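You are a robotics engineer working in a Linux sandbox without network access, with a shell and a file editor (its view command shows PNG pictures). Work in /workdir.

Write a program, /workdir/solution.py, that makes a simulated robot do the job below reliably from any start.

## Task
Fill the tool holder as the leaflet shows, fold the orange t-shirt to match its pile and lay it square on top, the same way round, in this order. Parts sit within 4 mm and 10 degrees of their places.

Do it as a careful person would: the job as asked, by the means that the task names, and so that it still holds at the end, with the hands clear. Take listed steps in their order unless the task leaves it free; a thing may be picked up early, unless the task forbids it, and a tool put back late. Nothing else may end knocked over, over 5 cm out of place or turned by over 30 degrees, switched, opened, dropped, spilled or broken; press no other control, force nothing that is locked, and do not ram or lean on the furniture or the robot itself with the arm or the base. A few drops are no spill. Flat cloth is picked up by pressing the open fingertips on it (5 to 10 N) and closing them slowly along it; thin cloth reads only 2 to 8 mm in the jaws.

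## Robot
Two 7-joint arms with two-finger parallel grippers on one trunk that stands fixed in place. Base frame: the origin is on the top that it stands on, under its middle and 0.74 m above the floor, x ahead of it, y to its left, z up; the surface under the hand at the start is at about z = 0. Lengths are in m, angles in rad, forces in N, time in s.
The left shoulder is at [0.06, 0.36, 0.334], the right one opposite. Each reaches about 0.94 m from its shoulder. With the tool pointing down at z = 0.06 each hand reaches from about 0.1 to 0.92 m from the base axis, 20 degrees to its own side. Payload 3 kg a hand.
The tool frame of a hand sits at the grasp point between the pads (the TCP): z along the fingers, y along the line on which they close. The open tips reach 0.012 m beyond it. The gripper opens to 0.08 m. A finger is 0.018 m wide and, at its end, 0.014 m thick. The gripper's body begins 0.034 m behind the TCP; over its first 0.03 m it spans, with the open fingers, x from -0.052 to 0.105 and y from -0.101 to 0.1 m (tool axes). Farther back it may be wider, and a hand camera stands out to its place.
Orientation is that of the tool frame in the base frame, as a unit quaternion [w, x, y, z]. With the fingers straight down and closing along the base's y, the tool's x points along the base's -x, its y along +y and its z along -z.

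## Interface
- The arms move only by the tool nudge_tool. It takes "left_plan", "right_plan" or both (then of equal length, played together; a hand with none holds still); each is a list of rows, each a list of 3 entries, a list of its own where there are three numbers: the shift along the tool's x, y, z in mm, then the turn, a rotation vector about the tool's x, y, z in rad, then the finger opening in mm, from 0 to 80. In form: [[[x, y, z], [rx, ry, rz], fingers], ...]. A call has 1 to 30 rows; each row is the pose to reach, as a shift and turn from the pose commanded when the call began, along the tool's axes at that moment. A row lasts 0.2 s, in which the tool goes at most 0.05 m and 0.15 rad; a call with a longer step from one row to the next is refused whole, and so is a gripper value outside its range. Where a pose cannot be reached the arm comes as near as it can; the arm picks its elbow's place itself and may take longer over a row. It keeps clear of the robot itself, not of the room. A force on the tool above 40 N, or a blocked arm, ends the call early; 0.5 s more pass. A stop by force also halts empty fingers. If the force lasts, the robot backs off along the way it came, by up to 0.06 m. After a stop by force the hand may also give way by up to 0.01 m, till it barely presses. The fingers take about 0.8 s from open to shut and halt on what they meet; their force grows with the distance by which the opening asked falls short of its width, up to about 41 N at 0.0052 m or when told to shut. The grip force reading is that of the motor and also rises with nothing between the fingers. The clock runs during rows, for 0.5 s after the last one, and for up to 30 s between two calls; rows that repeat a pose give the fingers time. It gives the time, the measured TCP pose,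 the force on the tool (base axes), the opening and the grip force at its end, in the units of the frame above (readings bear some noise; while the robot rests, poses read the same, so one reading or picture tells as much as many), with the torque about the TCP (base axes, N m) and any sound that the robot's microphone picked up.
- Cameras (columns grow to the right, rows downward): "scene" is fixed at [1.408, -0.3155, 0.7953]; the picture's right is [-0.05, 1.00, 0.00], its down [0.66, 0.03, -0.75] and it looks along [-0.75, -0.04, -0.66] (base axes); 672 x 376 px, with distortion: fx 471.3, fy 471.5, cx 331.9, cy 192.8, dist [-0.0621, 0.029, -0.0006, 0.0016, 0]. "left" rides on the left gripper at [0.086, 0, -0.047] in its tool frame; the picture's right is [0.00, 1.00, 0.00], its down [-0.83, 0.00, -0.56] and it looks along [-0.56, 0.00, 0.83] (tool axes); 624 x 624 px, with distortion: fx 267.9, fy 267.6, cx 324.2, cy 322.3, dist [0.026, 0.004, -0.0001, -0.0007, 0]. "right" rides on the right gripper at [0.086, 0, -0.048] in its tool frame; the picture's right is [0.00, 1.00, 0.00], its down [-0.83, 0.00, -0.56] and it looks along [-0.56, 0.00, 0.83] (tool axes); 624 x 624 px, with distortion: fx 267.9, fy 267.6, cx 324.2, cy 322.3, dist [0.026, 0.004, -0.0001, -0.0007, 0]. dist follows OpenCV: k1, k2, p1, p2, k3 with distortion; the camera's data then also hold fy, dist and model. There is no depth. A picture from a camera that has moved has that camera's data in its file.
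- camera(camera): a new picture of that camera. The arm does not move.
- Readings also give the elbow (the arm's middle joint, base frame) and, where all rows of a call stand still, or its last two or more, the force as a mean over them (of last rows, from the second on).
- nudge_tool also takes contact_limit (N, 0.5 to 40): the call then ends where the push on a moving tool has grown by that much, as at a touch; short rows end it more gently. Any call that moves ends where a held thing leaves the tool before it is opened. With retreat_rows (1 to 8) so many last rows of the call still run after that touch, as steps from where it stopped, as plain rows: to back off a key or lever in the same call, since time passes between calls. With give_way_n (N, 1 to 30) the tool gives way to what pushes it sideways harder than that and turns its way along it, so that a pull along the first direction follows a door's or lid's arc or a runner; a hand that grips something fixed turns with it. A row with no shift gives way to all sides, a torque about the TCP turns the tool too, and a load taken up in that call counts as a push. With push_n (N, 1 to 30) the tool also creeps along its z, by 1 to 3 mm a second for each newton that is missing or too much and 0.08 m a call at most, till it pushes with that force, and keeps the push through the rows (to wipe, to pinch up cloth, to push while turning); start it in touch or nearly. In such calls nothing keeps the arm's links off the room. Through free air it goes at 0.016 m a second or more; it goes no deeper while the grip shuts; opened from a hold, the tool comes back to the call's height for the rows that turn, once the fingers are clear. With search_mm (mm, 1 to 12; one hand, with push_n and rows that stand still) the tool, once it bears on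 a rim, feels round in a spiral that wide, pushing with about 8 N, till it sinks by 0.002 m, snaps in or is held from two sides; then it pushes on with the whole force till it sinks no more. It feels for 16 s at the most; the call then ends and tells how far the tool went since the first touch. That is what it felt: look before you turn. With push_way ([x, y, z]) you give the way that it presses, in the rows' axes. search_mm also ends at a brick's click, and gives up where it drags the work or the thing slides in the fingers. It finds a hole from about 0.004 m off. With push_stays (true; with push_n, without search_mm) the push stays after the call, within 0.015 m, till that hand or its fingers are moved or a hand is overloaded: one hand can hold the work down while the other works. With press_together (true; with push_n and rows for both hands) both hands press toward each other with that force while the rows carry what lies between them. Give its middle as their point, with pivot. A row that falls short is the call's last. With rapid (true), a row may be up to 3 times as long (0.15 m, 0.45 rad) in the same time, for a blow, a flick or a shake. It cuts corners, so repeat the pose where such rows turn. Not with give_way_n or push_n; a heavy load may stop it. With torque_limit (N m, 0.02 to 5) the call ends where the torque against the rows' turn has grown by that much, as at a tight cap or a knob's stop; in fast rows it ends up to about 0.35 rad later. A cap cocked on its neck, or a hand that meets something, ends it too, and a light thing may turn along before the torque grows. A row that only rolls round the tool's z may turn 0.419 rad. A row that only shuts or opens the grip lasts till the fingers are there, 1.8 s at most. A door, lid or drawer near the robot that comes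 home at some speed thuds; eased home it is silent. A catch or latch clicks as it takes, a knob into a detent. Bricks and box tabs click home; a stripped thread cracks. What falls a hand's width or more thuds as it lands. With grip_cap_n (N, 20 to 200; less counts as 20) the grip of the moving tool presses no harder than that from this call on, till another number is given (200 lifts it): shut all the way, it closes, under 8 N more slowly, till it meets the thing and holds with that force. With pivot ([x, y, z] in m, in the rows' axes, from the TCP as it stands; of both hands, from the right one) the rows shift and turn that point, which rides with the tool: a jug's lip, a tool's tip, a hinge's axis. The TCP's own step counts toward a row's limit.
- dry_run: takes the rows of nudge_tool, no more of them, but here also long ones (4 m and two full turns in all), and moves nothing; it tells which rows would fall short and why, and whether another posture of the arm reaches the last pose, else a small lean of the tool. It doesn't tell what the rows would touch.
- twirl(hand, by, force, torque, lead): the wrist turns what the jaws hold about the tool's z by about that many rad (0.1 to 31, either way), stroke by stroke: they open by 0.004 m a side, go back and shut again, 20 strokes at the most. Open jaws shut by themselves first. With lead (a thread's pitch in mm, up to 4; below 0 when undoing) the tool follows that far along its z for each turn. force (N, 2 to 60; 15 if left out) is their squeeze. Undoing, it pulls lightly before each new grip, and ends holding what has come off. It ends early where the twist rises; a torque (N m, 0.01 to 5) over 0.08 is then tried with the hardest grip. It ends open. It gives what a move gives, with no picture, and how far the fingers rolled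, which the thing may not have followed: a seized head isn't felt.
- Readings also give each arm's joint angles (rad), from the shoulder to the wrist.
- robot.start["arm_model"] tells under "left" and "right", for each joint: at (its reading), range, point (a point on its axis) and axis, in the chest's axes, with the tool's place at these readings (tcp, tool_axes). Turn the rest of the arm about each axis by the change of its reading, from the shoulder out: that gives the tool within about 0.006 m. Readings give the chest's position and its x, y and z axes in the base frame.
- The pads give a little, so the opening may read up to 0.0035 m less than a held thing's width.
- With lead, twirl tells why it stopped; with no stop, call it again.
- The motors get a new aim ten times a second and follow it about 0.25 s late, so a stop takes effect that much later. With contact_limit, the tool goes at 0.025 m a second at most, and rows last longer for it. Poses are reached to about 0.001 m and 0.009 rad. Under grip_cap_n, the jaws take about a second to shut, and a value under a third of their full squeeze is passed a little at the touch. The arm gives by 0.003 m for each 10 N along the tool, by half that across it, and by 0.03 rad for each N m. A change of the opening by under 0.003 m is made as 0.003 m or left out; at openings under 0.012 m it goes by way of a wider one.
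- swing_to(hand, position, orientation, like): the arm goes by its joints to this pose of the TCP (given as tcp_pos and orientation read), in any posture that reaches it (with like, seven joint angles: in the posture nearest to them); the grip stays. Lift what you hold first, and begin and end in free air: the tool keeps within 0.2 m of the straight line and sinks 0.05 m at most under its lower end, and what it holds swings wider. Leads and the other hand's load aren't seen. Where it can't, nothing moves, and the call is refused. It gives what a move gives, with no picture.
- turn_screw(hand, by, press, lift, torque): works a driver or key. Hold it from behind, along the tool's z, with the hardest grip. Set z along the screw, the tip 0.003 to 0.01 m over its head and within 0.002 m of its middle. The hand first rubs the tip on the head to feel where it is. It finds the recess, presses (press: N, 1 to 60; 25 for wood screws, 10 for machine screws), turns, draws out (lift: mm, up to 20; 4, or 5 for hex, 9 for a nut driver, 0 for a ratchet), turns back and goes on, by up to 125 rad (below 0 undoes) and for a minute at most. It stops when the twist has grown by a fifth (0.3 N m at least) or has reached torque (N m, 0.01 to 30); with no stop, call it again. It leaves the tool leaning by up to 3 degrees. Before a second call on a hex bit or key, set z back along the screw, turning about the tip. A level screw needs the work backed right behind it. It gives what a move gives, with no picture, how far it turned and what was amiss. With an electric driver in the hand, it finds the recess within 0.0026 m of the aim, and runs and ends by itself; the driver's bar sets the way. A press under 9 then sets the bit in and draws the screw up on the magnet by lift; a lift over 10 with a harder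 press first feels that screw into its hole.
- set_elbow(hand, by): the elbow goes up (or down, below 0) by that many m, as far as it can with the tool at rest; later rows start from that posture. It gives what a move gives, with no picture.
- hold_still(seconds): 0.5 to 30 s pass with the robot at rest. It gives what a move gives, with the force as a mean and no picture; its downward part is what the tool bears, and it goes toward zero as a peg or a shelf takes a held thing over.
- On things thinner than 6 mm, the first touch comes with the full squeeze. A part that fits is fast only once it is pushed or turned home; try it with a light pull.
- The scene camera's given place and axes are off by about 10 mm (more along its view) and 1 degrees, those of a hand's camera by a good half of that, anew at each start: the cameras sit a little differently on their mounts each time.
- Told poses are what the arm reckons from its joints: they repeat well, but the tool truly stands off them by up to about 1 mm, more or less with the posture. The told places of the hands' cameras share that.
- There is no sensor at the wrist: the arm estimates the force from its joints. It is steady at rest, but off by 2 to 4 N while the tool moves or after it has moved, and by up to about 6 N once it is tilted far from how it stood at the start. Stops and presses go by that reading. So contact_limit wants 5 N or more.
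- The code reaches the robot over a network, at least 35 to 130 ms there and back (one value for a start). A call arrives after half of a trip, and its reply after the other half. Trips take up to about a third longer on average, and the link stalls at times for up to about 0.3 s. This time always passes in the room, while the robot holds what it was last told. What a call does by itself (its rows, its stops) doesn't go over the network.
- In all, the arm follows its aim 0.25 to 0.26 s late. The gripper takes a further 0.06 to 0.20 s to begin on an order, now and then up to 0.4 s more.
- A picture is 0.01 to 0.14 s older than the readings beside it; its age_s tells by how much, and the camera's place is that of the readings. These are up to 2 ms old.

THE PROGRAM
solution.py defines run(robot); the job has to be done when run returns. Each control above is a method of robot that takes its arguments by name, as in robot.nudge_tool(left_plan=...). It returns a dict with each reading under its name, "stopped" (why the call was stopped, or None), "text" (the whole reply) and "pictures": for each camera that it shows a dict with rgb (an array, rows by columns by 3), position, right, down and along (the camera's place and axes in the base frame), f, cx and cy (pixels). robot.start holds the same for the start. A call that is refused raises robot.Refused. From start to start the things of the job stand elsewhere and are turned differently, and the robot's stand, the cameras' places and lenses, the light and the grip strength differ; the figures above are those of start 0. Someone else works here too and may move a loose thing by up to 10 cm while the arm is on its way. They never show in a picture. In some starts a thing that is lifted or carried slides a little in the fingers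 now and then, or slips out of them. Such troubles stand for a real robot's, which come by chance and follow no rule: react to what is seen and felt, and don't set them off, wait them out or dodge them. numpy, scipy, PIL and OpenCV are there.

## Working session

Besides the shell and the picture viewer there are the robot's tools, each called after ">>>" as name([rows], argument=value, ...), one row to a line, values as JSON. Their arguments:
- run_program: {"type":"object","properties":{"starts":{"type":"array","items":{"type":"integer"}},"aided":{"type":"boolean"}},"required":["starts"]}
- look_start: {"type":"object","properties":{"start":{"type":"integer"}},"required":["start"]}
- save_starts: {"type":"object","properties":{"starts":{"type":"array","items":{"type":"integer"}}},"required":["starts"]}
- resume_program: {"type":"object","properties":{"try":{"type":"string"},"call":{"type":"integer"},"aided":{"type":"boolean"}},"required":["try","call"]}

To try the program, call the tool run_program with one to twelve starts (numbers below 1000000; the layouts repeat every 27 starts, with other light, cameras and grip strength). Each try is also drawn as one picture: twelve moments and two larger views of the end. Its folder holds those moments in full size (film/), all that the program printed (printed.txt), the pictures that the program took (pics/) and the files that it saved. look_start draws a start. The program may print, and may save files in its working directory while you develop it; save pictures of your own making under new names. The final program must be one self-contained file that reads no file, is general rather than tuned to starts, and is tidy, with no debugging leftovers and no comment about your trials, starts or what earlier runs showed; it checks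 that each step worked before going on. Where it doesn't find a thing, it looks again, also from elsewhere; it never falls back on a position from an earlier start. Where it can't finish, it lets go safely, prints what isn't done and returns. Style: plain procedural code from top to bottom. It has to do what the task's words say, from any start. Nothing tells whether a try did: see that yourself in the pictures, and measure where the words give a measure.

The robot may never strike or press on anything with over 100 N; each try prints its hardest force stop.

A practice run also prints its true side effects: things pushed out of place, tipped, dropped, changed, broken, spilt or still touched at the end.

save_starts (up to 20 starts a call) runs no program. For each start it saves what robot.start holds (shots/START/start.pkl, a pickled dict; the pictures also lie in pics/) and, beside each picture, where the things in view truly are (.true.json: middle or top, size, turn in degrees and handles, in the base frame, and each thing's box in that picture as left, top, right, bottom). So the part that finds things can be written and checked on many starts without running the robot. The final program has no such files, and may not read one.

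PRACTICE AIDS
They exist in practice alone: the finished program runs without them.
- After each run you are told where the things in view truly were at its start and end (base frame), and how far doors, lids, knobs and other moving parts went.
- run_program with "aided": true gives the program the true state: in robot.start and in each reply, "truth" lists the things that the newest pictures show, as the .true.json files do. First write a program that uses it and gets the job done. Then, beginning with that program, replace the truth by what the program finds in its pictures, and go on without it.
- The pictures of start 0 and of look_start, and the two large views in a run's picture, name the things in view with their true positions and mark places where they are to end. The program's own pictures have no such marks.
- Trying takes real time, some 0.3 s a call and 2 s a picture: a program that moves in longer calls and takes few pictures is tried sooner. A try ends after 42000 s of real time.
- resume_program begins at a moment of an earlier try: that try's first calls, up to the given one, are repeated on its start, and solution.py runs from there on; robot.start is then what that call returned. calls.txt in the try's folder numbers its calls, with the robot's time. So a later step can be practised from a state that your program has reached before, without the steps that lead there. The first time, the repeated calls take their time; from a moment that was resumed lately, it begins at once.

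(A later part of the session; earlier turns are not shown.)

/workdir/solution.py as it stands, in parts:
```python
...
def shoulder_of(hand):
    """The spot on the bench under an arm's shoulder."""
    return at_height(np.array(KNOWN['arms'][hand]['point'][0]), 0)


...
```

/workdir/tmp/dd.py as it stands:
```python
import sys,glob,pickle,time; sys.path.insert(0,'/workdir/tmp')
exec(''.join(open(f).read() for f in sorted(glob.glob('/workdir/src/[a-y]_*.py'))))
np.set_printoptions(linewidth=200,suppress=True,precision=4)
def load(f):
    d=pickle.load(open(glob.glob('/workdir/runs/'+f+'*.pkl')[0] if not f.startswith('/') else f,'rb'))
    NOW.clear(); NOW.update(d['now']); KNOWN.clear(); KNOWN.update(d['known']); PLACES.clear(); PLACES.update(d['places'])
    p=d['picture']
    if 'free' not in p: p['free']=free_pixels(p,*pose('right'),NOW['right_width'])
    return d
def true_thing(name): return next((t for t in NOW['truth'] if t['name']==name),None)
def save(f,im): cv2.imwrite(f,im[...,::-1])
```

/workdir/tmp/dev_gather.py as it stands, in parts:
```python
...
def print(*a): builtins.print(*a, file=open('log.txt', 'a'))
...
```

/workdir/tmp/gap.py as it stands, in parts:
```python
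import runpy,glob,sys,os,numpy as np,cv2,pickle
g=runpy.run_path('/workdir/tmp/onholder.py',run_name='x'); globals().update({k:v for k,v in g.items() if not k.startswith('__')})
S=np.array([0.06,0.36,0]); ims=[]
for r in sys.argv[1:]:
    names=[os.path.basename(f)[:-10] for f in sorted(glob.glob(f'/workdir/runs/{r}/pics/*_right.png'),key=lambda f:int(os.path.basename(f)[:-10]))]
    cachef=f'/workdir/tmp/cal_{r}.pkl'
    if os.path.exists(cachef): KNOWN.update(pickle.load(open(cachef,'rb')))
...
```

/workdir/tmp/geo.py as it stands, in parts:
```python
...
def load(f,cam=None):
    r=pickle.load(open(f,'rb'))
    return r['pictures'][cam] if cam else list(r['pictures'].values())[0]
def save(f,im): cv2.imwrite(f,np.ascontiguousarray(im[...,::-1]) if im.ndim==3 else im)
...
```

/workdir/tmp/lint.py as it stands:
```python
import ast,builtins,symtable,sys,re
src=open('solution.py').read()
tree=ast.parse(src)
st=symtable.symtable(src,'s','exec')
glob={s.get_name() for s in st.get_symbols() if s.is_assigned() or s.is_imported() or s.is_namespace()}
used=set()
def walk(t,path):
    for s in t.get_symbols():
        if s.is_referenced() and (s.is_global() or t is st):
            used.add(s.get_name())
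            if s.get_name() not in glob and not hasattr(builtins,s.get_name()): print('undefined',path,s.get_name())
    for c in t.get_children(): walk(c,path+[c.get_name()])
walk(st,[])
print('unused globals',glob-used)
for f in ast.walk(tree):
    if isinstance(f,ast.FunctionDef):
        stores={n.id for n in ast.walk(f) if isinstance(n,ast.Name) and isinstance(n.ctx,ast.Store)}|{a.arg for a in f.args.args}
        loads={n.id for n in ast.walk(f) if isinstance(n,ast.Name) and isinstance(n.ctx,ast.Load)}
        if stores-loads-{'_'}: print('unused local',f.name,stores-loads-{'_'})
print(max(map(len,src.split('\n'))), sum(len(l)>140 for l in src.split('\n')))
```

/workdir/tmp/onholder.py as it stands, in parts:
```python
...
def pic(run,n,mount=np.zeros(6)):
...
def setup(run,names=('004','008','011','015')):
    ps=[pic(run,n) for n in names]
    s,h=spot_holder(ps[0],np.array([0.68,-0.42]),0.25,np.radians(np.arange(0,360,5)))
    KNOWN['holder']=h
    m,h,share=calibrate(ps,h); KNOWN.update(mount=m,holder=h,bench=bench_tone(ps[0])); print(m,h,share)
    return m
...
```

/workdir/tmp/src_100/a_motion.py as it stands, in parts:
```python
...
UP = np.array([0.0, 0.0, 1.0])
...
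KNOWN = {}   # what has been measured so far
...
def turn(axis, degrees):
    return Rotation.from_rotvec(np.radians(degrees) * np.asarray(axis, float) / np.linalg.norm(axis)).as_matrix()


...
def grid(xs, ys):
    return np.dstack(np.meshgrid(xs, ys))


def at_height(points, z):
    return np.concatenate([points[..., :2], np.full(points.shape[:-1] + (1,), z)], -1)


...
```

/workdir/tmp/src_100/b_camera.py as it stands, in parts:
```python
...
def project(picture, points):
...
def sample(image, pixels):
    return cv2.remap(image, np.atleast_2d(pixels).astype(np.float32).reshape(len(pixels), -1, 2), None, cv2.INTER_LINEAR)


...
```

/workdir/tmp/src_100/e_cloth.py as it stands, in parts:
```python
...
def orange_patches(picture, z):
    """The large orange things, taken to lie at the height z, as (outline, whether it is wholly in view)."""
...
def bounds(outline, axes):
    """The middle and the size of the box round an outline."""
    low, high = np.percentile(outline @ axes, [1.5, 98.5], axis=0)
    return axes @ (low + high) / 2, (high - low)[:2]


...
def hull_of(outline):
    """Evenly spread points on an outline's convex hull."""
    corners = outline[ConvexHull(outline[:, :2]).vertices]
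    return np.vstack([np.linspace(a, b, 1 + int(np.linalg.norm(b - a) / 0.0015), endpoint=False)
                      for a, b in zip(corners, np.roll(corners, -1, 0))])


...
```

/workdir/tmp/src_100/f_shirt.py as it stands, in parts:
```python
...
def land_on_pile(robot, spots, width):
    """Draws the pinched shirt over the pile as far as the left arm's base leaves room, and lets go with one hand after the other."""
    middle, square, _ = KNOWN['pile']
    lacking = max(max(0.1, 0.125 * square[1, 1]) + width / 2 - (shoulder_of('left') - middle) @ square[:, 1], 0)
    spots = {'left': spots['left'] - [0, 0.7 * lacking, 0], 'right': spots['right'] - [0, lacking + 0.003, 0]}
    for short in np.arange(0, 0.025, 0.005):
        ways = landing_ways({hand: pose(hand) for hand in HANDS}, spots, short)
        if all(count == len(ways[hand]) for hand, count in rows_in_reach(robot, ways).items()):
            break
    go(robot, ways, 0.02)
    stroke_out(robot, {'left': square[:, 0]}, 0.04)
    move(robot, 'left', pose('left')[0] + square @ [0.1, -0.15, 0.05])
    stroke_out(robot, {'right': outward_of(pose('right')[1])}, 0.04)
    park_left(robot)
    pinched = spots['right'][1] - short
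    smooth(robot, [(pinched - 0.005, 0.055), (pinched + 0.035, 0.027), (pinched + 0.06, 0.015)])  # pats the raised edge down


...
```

View /workdir/tmp/o.png

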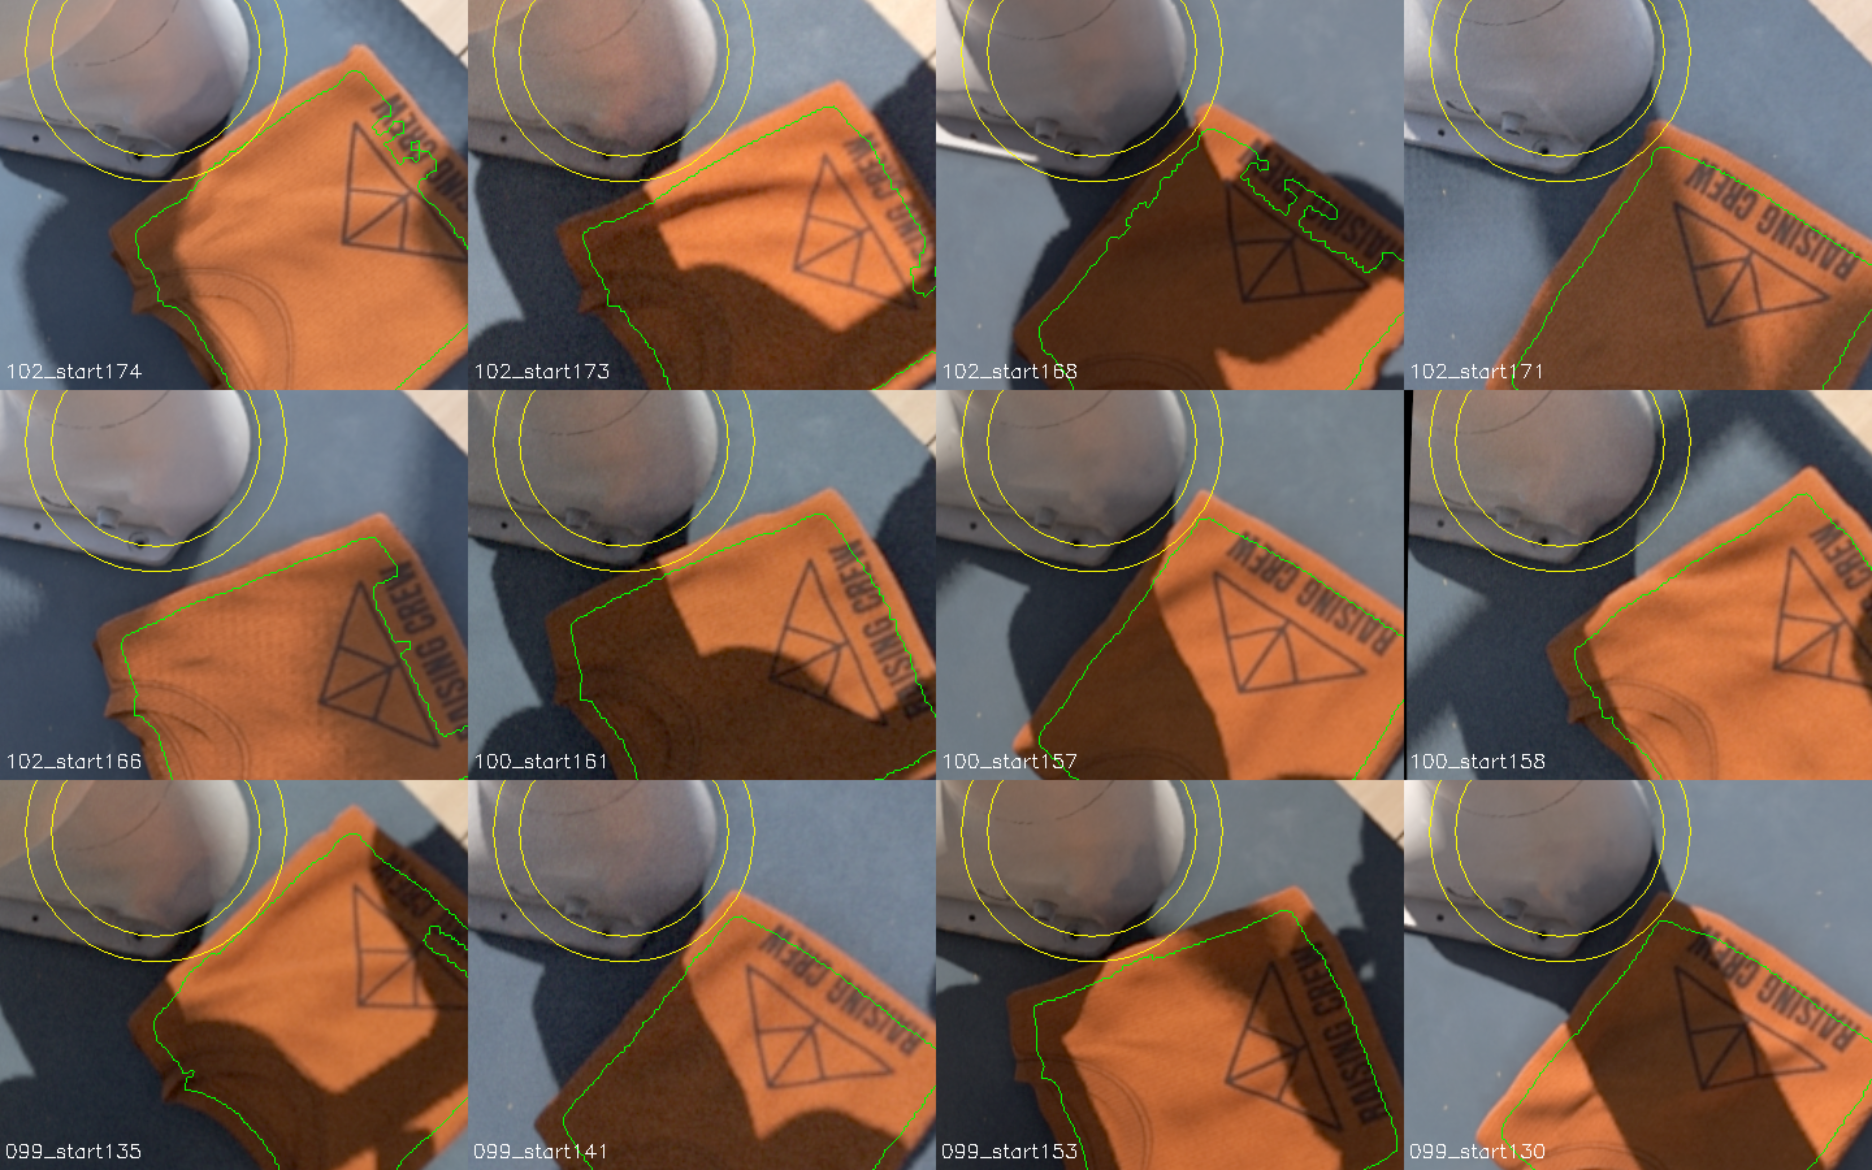

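```bash
cd /workdir; cp -r src tmp/src_102; python3 - <<'E'
p='src/f_shirt.py'; s=open(p).read()
old="    lacking = max(max(0.1, 0.125 * square[1, 1]) + width / 2 - (shoulder_of('left') - middle) @ square[:, 1], 0)\n"
new="    clearance = 0.073 + 0.046 * square[1, 1]  # the base is wider than it is long in front\n    lacking = max(clearance + width / 2 - (shoulder_of('left') - middle) @ square[:, 1], 0)\n"
assert old in s
open(p,'w').write(s.replace(old,new.replace("the base is wider than it is long in front","the base reaches out farther at its side than in front")))
E
cat src/[a-z]_*.py > solution.py; python3 tmp/lint.py; cp solution.py tmp/final_103.py; diff tmp/final_102.py solution.py
```

```text
unused globals {'run'}
148 7
1344c1344,1345
<     lacking = max(max(0.1, 0.125 * square[1, 1]) + width / 2 - (shoulder_of('left') - middle) @ square[:, 1], 0)
---
>     clearance = 0.073 + 0.046 * square[1, 1]  # the base reaches out farther at its side than in front
>     lacking = max(clearance + width / 2 - (shoulder_of('left') - middle) @ square[:, 1], 0)
```

>>> run_program(starts=[178,179,180,184,188,189,195,198,200,201,216,228])

```text
start 178: the program ran to its end; ended at 546 s after 334 calls; force stops 0; side effects: none; picture: runs/103_start178/film.png
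truly, at the start (base frame, m): chalk reel middle [0.907, -0.34, 0.016], turned 130.0 degrees; pocket tape middle [0.83, -0.376, 0.015], turned 130.0 degrees; plumb bob middle [0.762, -0.334, 0.013], turned 133.0 degrees; white crayon middle [0.69, -0.322, 0.009], turned 134.0 degrees; black crayon middle [0.648, -0.254, 0.009], turned 130.0 degrees; chalk flask middle [0.866, -0.433, 0.051], turned 132.0 degrees; orange t-shirt middle [0.418, -0.19, 0.002], its own corners (two of the hem, then the upper outer ends) [[0.473, 0.122, 0.002], [0.73, -0.136, 0.003], [0.522, -0.474, 0.003], [0.134, -0.086, 0.003]], the middle of its top edge [0.26, -0.349, 0.002], 100% lying open; folded orange t-shirt middle [0.187, 0.146, 0.031], turned 154.0 degrees; folded orange t-shirt middle [0.195, 0.141, 0.01], turned 151.0 degrees
truly, at the end (base frame, m): chalk reel middle [0.766, -0.496, 0.053], turned 135.0 degrees; pocket tape middle [0.685, -0.417, 0.052], turned 149.0 degrees; plumb bob middle [0.669, -0.511, 0.048], turned -43.0 degrees; white crayon middle [0.739, -0.584, 0.064], turned -3.0 degrees; black crayon middle [0.706, -0.551, 0.064], turned -3.0 degrees; chalk flask middle [0.626, -0.472, 0.059], turned 115.0 degrees; orange t-shirt middle [0.192, 0.151, 0.053], its own corners (two of the hem, then the upper outer ends) [[0.164, 0.037, 0.05], [0.119, 0.065, 0.056], [0.144, 0.175, 0.05], [0.136, 0.14, 0.065]], the middle of its top edge [0.138, 0.049, 0.053], 27% lying open; folded orange t-shirt middle [0.187, 0.146, 0.031], turned 154.0 degrees; folded orange t-shirt middle [0.195, 0.141, 0.01], turned 151.0 degrees
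The holder is filled and the shirt lies folded on its pile.

start 179: the program ran to its end; ended at 524 s after 327 calls; force stops 0; side effects: none; picture: runs/103_start179/film.png
truly, at the start (base frame, m): chalk reel middle [0.902, -0.355, 0.016], turned 135.0 degrees; pocket tape middle [0.807, -0.401, 0.015], turned 124.0 degrees; plumb bob middle [0.761, -0.337, 0.013], turned 121.0 degrees; white crayon middle [0.692, -0.195, 0.009], turned 135.0 degrees; black crayon middle [0.705, -0.292, 0.009], turned 111.0 degrees; chalk flask middle [0.869, -0.452, 0.051], turned 156.0 degrees; orange t-shirt middle [0.418, -0.19, 0.002], its own corners (two of the hem, then the upper outer ends) [[0.473, 0.122, 0.002], [0.73, -0.136, 0.003], [0.522, -0.474, 0.003], [0.134, -0.086, 0.003]], the middle of its top edge [0.259, -0.349, 0.002], 100% lying open; tool holder leaflet middle [0.586, -0.729, 0.133], turned 131.0 degrees
truly, at the end (base frame, m): chalk reel middle [0.764, -0.497, 0.053], turned 135.0 degrees; pocket tape middle [0.687, -0.418, 0.052], turned 169.0 degrees; plumb bob middle [0.669, -0.511, 0.049], turned -44.0 degrees; white crayon middle [0.739, -0.584, 0.064], turned -23.0 degrees; black crayon middle [0.706, -0.55, 0.064], turned -3.0 degrees; chalk flask middle [0.626, -0.471, 0.059], turned 143.0 degrees; orange t-shirt middle [0.204, 0.157, 0.053], its own corners (two of the hem, then the upper outer ends) [[0.112, 0.09, 0.054], [0.089, 0.145, 0.049], [0.173, 0.206, 0.05], [0.157, 0.18, 0.061]], the middle of its top edge [0.103, 0.106, 0.052], 27% lying open; folded orange t-shirt middle [0.202, 0.152, 0.031], turned 115.0 degrees; folded orange t-shirt middle [0.207, 0.149, 0.01], turned 113.0 degrees
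The holder is filled and the shirt lies folded on its pile.

start 180: the program ran to its end; ended at 531 s after 329 calls; force stops 0; side effects: none; picture: runs/103_start180/film.png
truly, at the start (base frame, m): chalk reel middle [0.895, -0.321, 0.016], turned 125.0 degrees; pocket tape middle [0.823, -0.41, 0.015], turned 141.0 degrees; plumb bob middle [0.765, -0.347, 0.013], turned 135.0 degrees; white crayon middle [0.736, -0.306, 0.009], turned 141.0 degrees; black crayon middle [0.704, -0.221, 0.009], turned 107.0 degrees; chalk flask middle [0.907, -0.448, 0.051], turned 128.0 degrees; orange t-shirt middle [0.418, -0.19, 0.002], its own corners (two of the hem, then the upper outer ends) [[0.473, 0.122, 0.002], [0.73, -0.136, 0.003], [0.522, -0.474, 0.003], [0.134, -0.086, 0.003]], the middle of its top edge [0.259, -0.349, 0.002], 100% lying open; tool holder leaflet middle [0.608, -0.782, 0.133], turned 136.0 degrees
truly, at the end (base frame, m): chalk reel middle [0.767, -0.497, 0.053], turned 135.0 degrees; pocket tape middle [0.686, -0.417, 0.052], turned -45.0 degrees; plumb bob middle [0.668, -0.512, 0.049], turned -44.0 degrees; white crayon middle [0.739, -0.583, 0.064], turned -3.0 degrees; black crayon middle [0.706, -0.551, 0.064], turned -11.0 degrees; chalk flask middle [0.625, -0.47, 0.059], turned 98.0 degrees; orange t-shirt middle [0.154, 0.169, 0.053], its own corners (two of the hem, then the upper outer ends) [[0.057, 0.094, 0.059], [0.034, 0.157, 0.049], [0.13, 0.236, 0.051], [0.104, 0.2, 0.06]], the middle of its top edge [0.055, 0.118, 0.05], 27% lying open; folded orange t-shirt middle [0.156, 0.168, 0.031], turned 115.0 degrees; folded orange t-shirt middle [0.16, 0.164, 0.01], turned 112.0 degrees
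The holder is filled and the shirt lies folded on its pile.

start 184: the program ran to its end; ended at 574 s after 364 calls; force stops 0; side effects: none; picture: runs/103_start184/film.png
truly, at the start (base frame, m): chalk reel middle [0.919, -0.308, 0.016], turned 129.0 degrees; pocket tape middle [0.848, -0.377, 0.015], turned 134.0 degrees; plumb bob middle [0.801, -0.303, 0.013], turned 134.0 degrees; white crayon middle [0.754, -0.245, 0.009], turned 127.0 degrees; black crayon middle [0.744, -0.176, 0.009], turned 147.0 degrees; chalk flask middle [0.923, -0.422, 0.051], turned 128.0 degrees; orange t-shirt middle [0.453, -0.155, 0.002], its own corners (two of the hem, then the upper outer ends) [[0.508, 0.158, 0.002], [0.766, -0.1, 0.003], [0.558, -0.439, 0.003], [0.169, -0.051, 0.003]], the middle of its top edge [0.295, -0.313, 0.002], 100% lying open; tool holder leaflet middle [0.559, -0.674, 0.133], turned 139.0 degrees
truly, at the end (base frame, m): chalk reel middle [0.801, -0.461, 0.053], turned 135.0 degrees; pocket tape middle [0.722, -0.381, 0.052], turned 40.0 degrees; plumb bob middle [0.704, -0.477, 0.049], turned 47.0 degrees; white crayon middle [0.775, -0.549, 0.064], turned -3.0 degrees; black crayon middle [0.74, -0.515, 0.064], turned -11.0 degrees; chalk flask middle [0.661, -0.435, 0.059], turned 116.0 degrees; orange t-shirt middle [0.171, 0.156, 0.052], its own corners (two of the hem, then the upper outer ends) [[0.124, 0.05, 0.05], [0.089, 0.09, 0.051], [0.133, 0.175, 0.05], [0.114, 0.158, 0.055]], the middle of its top edge [0.108, 0.061, 0.05], 27% lying open; folded orange t-shirt middle [0.162, 0.156, 0.031], turned 144.0 degrees; folded orange t-shirt middle [0.168, 0.149, 0.01], turned 141.0 degrees
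The holder is filled and the shirt lies folded on its pile.

start 188: the program ran to its end; ended at 535 s after 327 calls; force stops 0; side effects: none; picture: runs/103_start188/film.png
truly, at the start (base frame, m): chalk reel middle [0.9, -0.321, 0.016], turned 135.0 degrees; pocket tape middle [0.841, -0.413, 0.015], turned 124.0 degrees; plumb bob middle [0.755, -0.328, 0.013], turned 142.0 degrees; white crayon middle [0.726, -0.279, 0.009], turned 142.0 degrees; black crayon middle [0.653, -0.243, 0.009], turned 140.0 degrees; chalk flask middle [0.899, -0.452, 0.051], turned 115.0 degrees; orange t-shirt middle [0.418, -0.19, 0.002], its own corners (two of the hem, then the upper outer ends) [[0.473, 0.122, 0.002], [0.73, -0.136, 0.003], [0.522, -0.474, 0.003], [0.134, -0.086, 0.003]], the middle of its top edge [0.259, -0.349, 0.002], 100% lying open; tool holder leaflet middle [0.595, -0.751, 0.133], turned 115.0 degrees
truly, at the end (base frame, m): chalk reel middle [0.766, -0.497, 0.053], turned 135.0 degrees; pocket tape middle [0.686, -0.417, 0.052], turned 36.0 degrees; plumb bob middle [0.667, -0.513, 0.049], turned -30.0 degrees; white crayon middle [0.738, -0.583, 0.064], turned -3.0 degrees; black crayon middle [0.706, -0.551, 0.064], turned -3.0 degrees; chalk flask middle [0.625, -0.471, 0.059], turned 79.0 degrees; orange t-shirt middle [0.16, 0.168, 0.054], its own corners (two of the hem, then the upper outer ends) [[0.063, 0.095, 0.049], [0.047, 0.151, 0.053], [0.144, 0.23, 0.051], [0.169, 0.122, 0.049]], the middle of its top edge [0.056, 0.127, 0.049], 28% lying open; folded orange t-shirt middle [0.156, 0.171, 0.031], turned 116.0 degrees; folded orange t-shirt middle [0.161, 0.167, 0.01], turned 113.0 degrees
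The holder is filled and the shirt lies folded on its pile.

start 189: the program ran to its end; ended at 550 s after 328 calls; force stops 0; side effects: none; picture: runs/103_start189/film.png
truly, at the start (base frame, m): chalk reel middle [0.889, -0.318, 0.016], turned 146.0 degrees; pocket tape middle [0.819, -0.397, 0.015], turned 154.0 degrees; plumb bob middle [0.751, -0.326, 0.013], turned 144.0 degrees; white crayon middle [0.712, -0.28, 0.009], turned 130.0 degrees; black crayon middle [0.705, -0.201, 0.009], turned 123.0 degrees; chalk flask middle [0.895, -0.466, 0.051], turned 118.0 degrees; orange t-shirt middle [0.418, -0.19, 0.002], its own corners (two of the hem, then the upper outer ends) [[0.473, 0.122, 0.002], [0.73, -0.136, 0.003], [0.522, -0.474, 0.003], [0.134, -0.086, 0.003]], the middle of its top edge [0.26, -0.349, 0.002], 100% lying open; tool holder leaflet middle [0.633, -0.743, 0.133], turned 149.0 degrees
truly, at the end (base frame, m): chalk reel middle [0.766, -0.495, 0.053], turned 135.0 degrees; pocket tape middle [0.686, -0.417, 0.052], turned 163.0 degrees; plumb bob middle [0.668, -0.514, 0.049], turned 1.0 degrees; white crayon middle [0.739, -0.583, 0.064], turned -19.0 degrees; black crayon middle [0.705, -0.55, 0.064], turned -3.0 degrees; chalk flask middle [0.627, -0.47, 0.059], turned 69.0 degrees; orange t-shirt middle [0.217, 0.212, 0.054], its own corners (two of the hem, then the upper outer ends) [[0.153, 0.112, 0.058], [0.125, 0.152, 0.057], [0.178, 0.258, 0.05], [0.257, 0.178, 0.05]], the middle of its top edge [0.141, 0.133, 0.053], 26% lying open; folded orange t-shirt middle [0.205, 0.213, 0.031], turned 135.0 degrees; folded orange t-shirt middle [0.209, 0.213, 0.01], turned 133.0 degrees
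The holder is filled and the shirt lies folded on its pile.

start 195: the program ran to its end; ended at 557 s after 352 calls; force stops 0; side effects: none; picture: runs/103_start195/film.png
truly, at the start (base frame, m): chalk reel middle [0.949, -0.332, 0.016], turned 126.0 degrees; pocket tape middle [0.844, -0.376, 0.015], turned 126.0 degrees; plumb bob middle [0.795, -0.298, 0.013], turned 125.0 degrees; white crayon middle [0.74, -0.251, 0.009], turned 135.0 degrees; black crayon middle [0.676, -0.253, 0.009], turned 134.0 degrees; chalk flask middle [0.918, -0.465, 0.051], turned 134.0 degrees; orange t-shirt middle [0.453, -0.155, 0.002], its own corners (two of the hem, then the upper outer ends) [[0.508, 0.158, 0.002], [0.766, -0.1, 0.003], [0.558, -0.439, 0.003], [0.169, -0.051, 0.003]], the middle of its top edge [0.295, -0.313, 0.002], 100% lying open; tool holder leaflet middle [0.66, -0.696, 0.133], turned 141.0 degrees
truly, at the end (base frame, m): chalk reel middle [0.8, -0.461, 0.053], turned 136.0 degrees; pocket tape middle [0.722, -0.382, 0.052], turned 59.0 degrees; plumb bob middle [0.704, -0.476, 0.049], turned 30.0 degrees; white crayon middle [0.773, -0.548, 0.064], turned 2.0 degrees; black crayon middle [0.741, -0.516, 0.064], turned -8.0 degrees; chalk flask middle [0.661, -0.435, 0.059], turned 83.0 degrees; orange t-shirt middle [0.168, 0.155, 0.053], its own corners (two of the hem, then the upper outer ends) [[0.143, 0.034, 0.049], [0.076, 0.087, 0.054], [0.106, 0.19, 0.052], [0.11, 0.156, 0.065]], the middle of its top edge [0.099, 0.062, 0.05], 28% lying open; folded orange t-shirt middle [0.158, 0.153, 0.031], turned 145.0 degrees; folded orange t-shirt middle [0.165, 0.146, 0.01], turned 142.0 degrees
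The holder is filled and the shirt lies folded on its pile.

start 198: the program ran to its end; ended at 524 s after 326 calls; force stops 0; side effects: none; picture: runs/103_start198/film.png
truly, at the start (base frame, m): chalk reel middle [0.866, -0.312, 0.016], turned 130.0 degrees; pocket tape middle [0.817, -0.407, 0.015], turned 144.0 degrees; plumb bob middle [0.759, -0.342, 0.013], turned 129.0 degrees; white crayon middle [0.686, -0.307, 0.009], turned 131.0 degrees; black crayon middle [0.668, -0.236, 0.009], turned 139.0 degrees; chalk flask middle [0.886, -0.482, 0.051], turned 151.0 degrees; orange t-shirt middle [0.418, -0.19, 0.002], its own corners (two of the hem, then the upper outer ends) [[0.473, 0.122, 0.002], [0.73, -0.136, 0.003], [0.522, -0.474, 0.003], [0.134, -0.086, 0.003]], the middle of its top edge [0.26, -0.349, 0.002], 100% lying open; tool holder leaflet middle [0.567, -0.733, 0.133], turned 127.0 degrees
truly, at the end (base frame, m): chalk reel middle [0.765, -0.497, 0.053], turned 136.0 degrees; pocket tape middle [0.686, -0.416, 0.052], turned 45.0 degrees; plumb bob middle [0.667, -0.511, 0.049], turned -19.0 degrees; white crayon middle [0.739, -0.583, 0.064], turned -3.0 degrees; black crayon middle [0.706, -0.549, 0.064], turned -3.0 degrees; chalk flask middle [0.626, -0.471, 0.059], turned 120.0 degrees; orange t-shirt middle [0.17, 0.147, 0.053], its own corners (two of the hem, then the upper outer ends) [[0.142, 0.033, 0.057], [0.086, 0.072, 0.057], [0.105, 0.194, 0.054], [0.121, 0.138, 0.061]], the middle of its top edge [0.113, 0.046, 0.053], 27% lying open; folded orange t-shirt middle [0.168, 0.142, 0.031], turned 150.0 degrees; folded orange t-shirt middle [0.176, 0.136, 0.01], turned 147.0 degrees
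The holder is filled and the shirt lies folded on its pile.

start 200: the program ran to its end; ended at 529 s after 332 calls; force stops 0; side effects: none; picture: runs/103_start200/film.png
truly, at the start (base frame, m): chalk reel middle [0.9, -0.365, 0.016], turned 123.0 degrees; pocket tape middle [0.798, -0.385, 0.015], turned 141.0 degrees; plumb bob middle [0.785, -0.292, 0.013], turned 140.0 degrees; white crayon middle [0.729, -0.274, 0.009], turned 132.0 degrees; black crayon middle [0.624, -0.295, 0.009], turned 116.0 degrees; chalk flask middle [0.878, -0.486, 0.051], turned 130.0 degrees; orange t-shirt middle [0.418, -0.19, 0.002], its own corners (two of the hem, then the upper outer ends) [[0.473, 0.122, 0.002], [0.73, -0.136, 0.003], [0.522, -0.474, 0.003], [0.134, -0.086, 0.003]], the middle of its top edge [0.26, -0.349, 0.002], 100% lying open
truly, at the end (base frame, m): chalk reel middle [0.766, -0.497, 0.053], turned 135.0 degrees; pocket tape middle [0.686, -0.417, 0.052], turned 39.0 degrees; plumb bob middle [0.667, -0.513, 0.049], turned 0.0 degrees; white crayon middle [0.738, -0.583, 0.064], turned -3.0 degrees; black crayon middle [0.706, -0.55, 0.064], turned -3.0 degrees; chalk flask middle [0.626, -0.471, 0.059], turned 100.0 degrees; orange t-shirt middle [0.181, 0.186, 0.053], its own corners (two of the hem, then the upper outer ends) [[0.095, 0.109, 0.058], [0.079, 0.156, 0.049], [0.174, 0.147, 0.047], [0.131, 0.203, 0.061]], the middle of its top edge [0.083, 0.13, 0.055], 27% lying open; folded orange t-shirt middle [0.176, 0.186, 0.031], turned 120.0 degrees; folded orange t-shirt middle [0.178, 0.186, 0.01], turned 117.0 degrees
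The holder is filled and the shirt lies folded on its pile.

start 201: the program ran to its end; ended at 523 s after 329 calls; force stops 0; side effects: none; picture: runs/103_start201/film.png
truly, at the start (base frame, m): chalk reel middle [0.878, -0.307, 0.016], turned 147.0 degrees; pocket tape middle [0.844, -0.413, 0.015], turned 114.0 degrees; plumb bob middle [0.743, -0.328, 0.013], turned 134.0 degrees; white crayon middle [0.683, -0.315, 0.009], turned 127.0 degrees; black crayon middle [0.712, -0.212, 0.009], turned 139.0 degrees; chalk flask middle [0.903, -0.454, 0.051], turned 130.0 degrees; orange t-shirt middle [0.418, -0.19, 0.002], its own corners (two of the hem, then the upper outer ends) [[0.473, 0.122, 0.002], [0.73, -0.136, 0.003], [0.522, -0.474, 0.003], [0.134, -0.086, 0.003]], the middle of its top edge [0.26, -0.349, 0.002], 100% lying open; folded orange t-shirt middle [0.192, 0.197, 0.031], turned 130.0 degrees; folded orange t-shirt middle [0.193, 0.2, 0.01], turned 127.0 degrees
truly, at the end (base frame, m): chalk reel middle [0.766, -0.497, 0.053], turned 135.0 degrees; pocket tape middle [0.686, -0.418, 0.052], turned 28.0 degrees; plumb bob middle [0.668, -0.514, 0.049], turned 0.0 degrees; white crayon middle [0.738, -0.584, 0.064], turned -45.0 degrees; black crayon middle [0.706, -0.551, 0.064], turned -11.0 degrees; chalk flask middle [0.626, -0.471, 0.059], turned 96.0 degrees; orange t-shirt middle [0.194, 0.199, 0.053], its own corners (two of the hem, then the upper outer ends) [[0.123, 0.113, 0.05], [0.088, 0.162, 0.05], [0.166, 0.171, 0.046], [0.137, 0.21, 0.054]], the middle of its top edge [0.101, 0.127, 0.051], 27% lying open; folded orange t-shirt middle [0.192, 0.197, 0.031], turned 130.0 degrees; folded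 orange t-shirt middle [0.193, 0.2, 0.01], turned 127.0 degrees
The holder is filled and the shirt lies folded on its pile.

start 216: the program ran to its end; ended at 584 s after 364 calls; force stops 0; side effects: none; picture: runs/103_start216/film.png
truly, at the start (base frame, m): chalk reel middle [0.889, -0.318, 0.016], turned 146.0 degrees; pocket tape middle [0.819, -0.397, 0.015], turned 154.0 degrees; plumb bob middle [0.751, -0.326, 0.013], turned 144.0 degrees; white crayon middle [0.712, -0.28, 0.009], turned 130.0 degrees; black crayon middle [0.705, -0.201, 0.009], turned 123.0 degrees; chalk flask middle [0.895, -0.466, 0.051], turned 118.0 degrees; orange t-shirt middle [0.418, -0.19, 0.002], its own corners (two of the hem, then the upper outer ends) [[0.473, 0.122, 0.002], [0.73, -0.136, 0.003], [0.522, -0.474, 0.003], [0.134, -0.086, 0.003]], the middle of its top edge [0.26, -0.349, 0.002], 100% lying open; tool holder leaflet middle [0.633, -0.743, 0.133], turned 149.0 degrees
truly, at the end (base frame, m): chalk reel middle [0.765, -0.496, 0.053], turned 135.0 degrees; pocket tape middle [0.686, -0.417, 0.052], turned 147.0 degrees; plumb bob middle [0.668, -0.512, 0.049], turned -41.0 degrees; white crayon middle [0.739, -0.583, 0.064], turned -20.0 degrees; black crayon middle [0.706, -0.551, 0.064], turned -11.0 degrees; chalk flask middle [0.626, -0.471, 0.059], turned 69.0 degrees; orange t-shirt middle [0.209, 0.218, 0.053], its own corners (two of the hem, then the upper outer ends) [[0.15, 0.118, 0.056], [0.111, 0.162, 0.057], [0.157, 0.262, 0.052], [0.155, 0.227, 0.06]], the middle of its top edge [0.128, 0.136, 0.051], 27% lying open; folded orange t-shirt middle [0.205, 0.214, 0.031], turned 136.0 degrees; folded orange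 t-shirt middle [0.209, 0.213, 0.01], turned 133.0 degrees
The holder is filled and the shirt lies folded on its pile.

start 228: the program ran to its end; ended at 551 s after 332 calls; force stops 0; side effects: none; picture: runs/103_start228/film.png
truly, at the start (base frame, m): chalk reel middle [0.878, -0.307, 0.016], turned 147.0 degrees; pocket tape middle [0.844, -0.413, 0.015], turned 114.0 degrees; plumb bob middle [0.743, -0.328, 0.013], turned 134.0 degrees; white crayon middle [0.683, -0.315, 0.009], turned 127.0 degrees; black crayon middle [0.712, -0.212, 0.009], turned 139.0 degrees; chalk flask middle [0.903, -0.454, 0.051], turned 130.0 degrees; orange t-shirt middle [0.418, -0.19, 0.002], its own corners (two of the hem, then the upper outer ends) [[0.473, 0.122, 0.002], [0.73, -0.136, 0.003], [0.522, -0.474, 0.003], [0.134, -0.086, 0.003]], the middle of its top edge [0.26, -0.349, 0.002], 100% lying open; tool holder leaflet middle [0.464, -0.712, 0.133], turned 142.0 degrees
truly, at the end (base frame, m): chalk reel middle [0.765, -0.497, 0.053], turned 136.0 degrees; pocket tape middle [0.686, -0.417, 0.052], turned -149.0 degrees; plumb bob middle [0.67, -0.513, 0.049], turned 0.0 degrees; white crayon middle [0.738, -0.584, 0.064], turned -3.0 degrees; black crayon middle [0.705, -0.55, 0.064], turned -11.0 degrees; chalk flask middle [0.626, -0.47, 0.059], turned 100.0 degrees; orange t-shirt middle [0.198, 0.199, 0.053], its own corners (two of the hem, then the upper outer ends) [[0.13, 0.102, 0.058], [0.094, 0.147, 0.055], [0.176, 0.244, 0.05], [0.145, 0.212, 0.061]], the middle of its top edge [0.115, 0.124, 0.052], 26% lying open; folded orange t-shirt middle [0.192, 0.198, 0.031], turned 130.0 degrees; folded orange t-shirt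 middle [0.193, 0.2, 0.01], turned 127.0 degrees
The holder is filled and the shirt lies folded on its pile.
```

```bash
cd /workdir; cat > tmp/meas.py <<'E'
import runpy,glob,sys,os,numpy as np,cv2,pickle
g=runpy.run_path('/workdir/tmp/onholder.py',run_name='x'); globals().update({k:v for k,v in g.items() if not k.startswith('__')})
# truth: shirt middle, top-edge middle, pile middle, pile turn
T={178:((.192,.151),(.138,.049),(.187,.146),154),179:((.204,.157),(.103,.106),(.202,.152),115),180:((.154,.169),(.055,.118),(.156,.168),115),
184:((.171,.156),(.108,.061),(.162,.156),144),188:((.16,.168),(.056,.127),(.156,.171),116),189:((.217,.212),(.141,.133),(.205,.213),135),
195:((.168,.155),(.099,.062),(.158,.153),145),198:((.17,.147),(.113,.046),(.168,.142),150),200:((.181,.186),(.083,.13),(.176,.186),120),
201:((.194,.199),(.101,.127),(.192,.197),130),216:((.209,.218),(.128,.136),(.205,.214),136),228:((.198,.199),(.115,.124),(.192,.198),130)}
ims=[]
for s,(m,c,pm,th) in T.items():
    r=f'103_start{s}'
    names=[os.path.basename(f)[:-10] for f in sorted(glob.glob(f'/workdir/runs/{r}/pics/*_right.png'),key=lambda f:int(os.path.basename(f)[:-10]))]
    cachef=f'/workdir/tmp/cal_{r}.pkl'
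    if os.path.exists(cachef): KNOWN.update(pickle.load(open(cachef,'rb')))
    else: setup(r,names[1:5]); pickle.dump(dict(KNOWN),open(cachef,'wb'))
    p=pic(r,names[-1],KNOWN['mount']); sq=turn(UP,th-90); P=np.r_[pm,0]
    o=min((o for o,_ in orange_patches(p,0.052)),key=lambda o:np.linalg.norm(o.mean(0)-P))
    loc=((o-P)@sq)[:,:2]; over=np.r_[-loc.min(0),loc.max(0)]-[0.122,0.1075]*2
    print('R',s,'pics',len(names),'shift mm',(1000*(np.r_[m,0]-P)@sq)[:2].round(),'collar mm %.0f'%(1000*(np.array(c)-m)@sq[:2,1]),'size',bounds(hull_of(o),sq)[1].round(3),'over mm',(1000*over).round())
    a=np.arange(-0.16,0.16,0.00068); pts=P+at_height(grid(a,a)[...,::-1],0.052)@sq.T
    im=(255*(sample(p['rgb'],project(p,pts))/255.)**0.65).astype(np.uint8).copy()
    f=lambda v:int((v+0.16)/0.00068)
    cv2.rectangle(im,(f(-.1075),f(-.122)),(f(.1075),f(.122)),(0,255,255),1); cv2.putText(im,r,(3,16),0,0.55,(255,255,255),1); ims.append(im)
save('/workdir/tmp/o.png',np.vstack([np.hstack(ims[i:i+4]) for i in range(0,len(ims),4)]))
E
python3 tmp/meas.py | grep ^R
python3 - <<'E'
import glob,os,cv2,numpy as np
rows=[]
for s in (184,195,216):
    fs=sorted(glob.glob(f'/workdir/runs/103_start{s}/pics/*_right.png'),key=lambda f:int(os.path.basename(f)[:-10]))[5:]
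    ims=[]
    for f in fs[:33]:
        im=cv2.resize(cv2.imread(f)[:460],(176,130),interpolation=cv2.INTER_AREA); cv2.putText(im,f'{s}:'+os.path.basename(f)[:-10],(2,12),0,0.4,(0,255,255),1); ims.append(im)
    while len(ims)%11: ims.append(ims[0]*0)
    rows+=[np.hstack(ims[i:i+11]) for i in range(0,len(ims),11)]
cv2.imwrite('/workdir/tmp/o1.png',np.vstack(rows))
E
```

```text
R 178 pics 29 shift mm [ 7. -2.] collar mm 4 size [0.241 0.216] over mm [ 0.  4. -2. -2.]
R 179 pics 29 shift mm [4. 4.] collar mm -4 size [0.243 0.225] over mm [ 3.  4. -3.  6.]
R 180 pics 29 shift mm [-1.  2.] collar mm -4 size [0.243 0.217] over mm [ 7. -0. -8.  2.]
R 184 pics 32 shift mm [ 5. -7.] collar mm -5 size [0.241 0.219] over mm [-0.  9. -2. -5.]
R 188 pics 29 shift mm [ 2. -4.] collar mm 9 size [0.238 0.222] over mm [ 3.  3. -9.  4.]
R 189 pics 29 shift mm [ 8. -9.] collar mm -2 size [0.238 0.218] over mm [-4. 10. -2. -7.]
R 195 pics 31 shift mm [ 7. -7.] collar mm 3 size [0.243 0.225] over mm [ 0. 15. -0. -4.]
R 198 pics 29 shift mm [5. 1.] collar mm -1 size [0.242 0.218] over mm [ 1.  3. -3.  1.]
R 200 pics 29 shift mm [ 4. -3.] collar mm 1 size [0.239 0.213] over mm [ 1.  4. -6. -6.]
R 201 pics 29 shift mm [3. 0.] collar mm 5 size [0.246 0.224] over mm [ 7.  1. -3.  8.]
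R 216 pics 33 shift mm [ 6. -0.] collar mm 1 size [0.244 0.215] over mm [ 1. -1. -1.  1.]
R 228 pics 29 shift mm [ 5. -3.] collar mm -4 size [0.243 0.214] over mm [-1.  7.  1. -7.]
```

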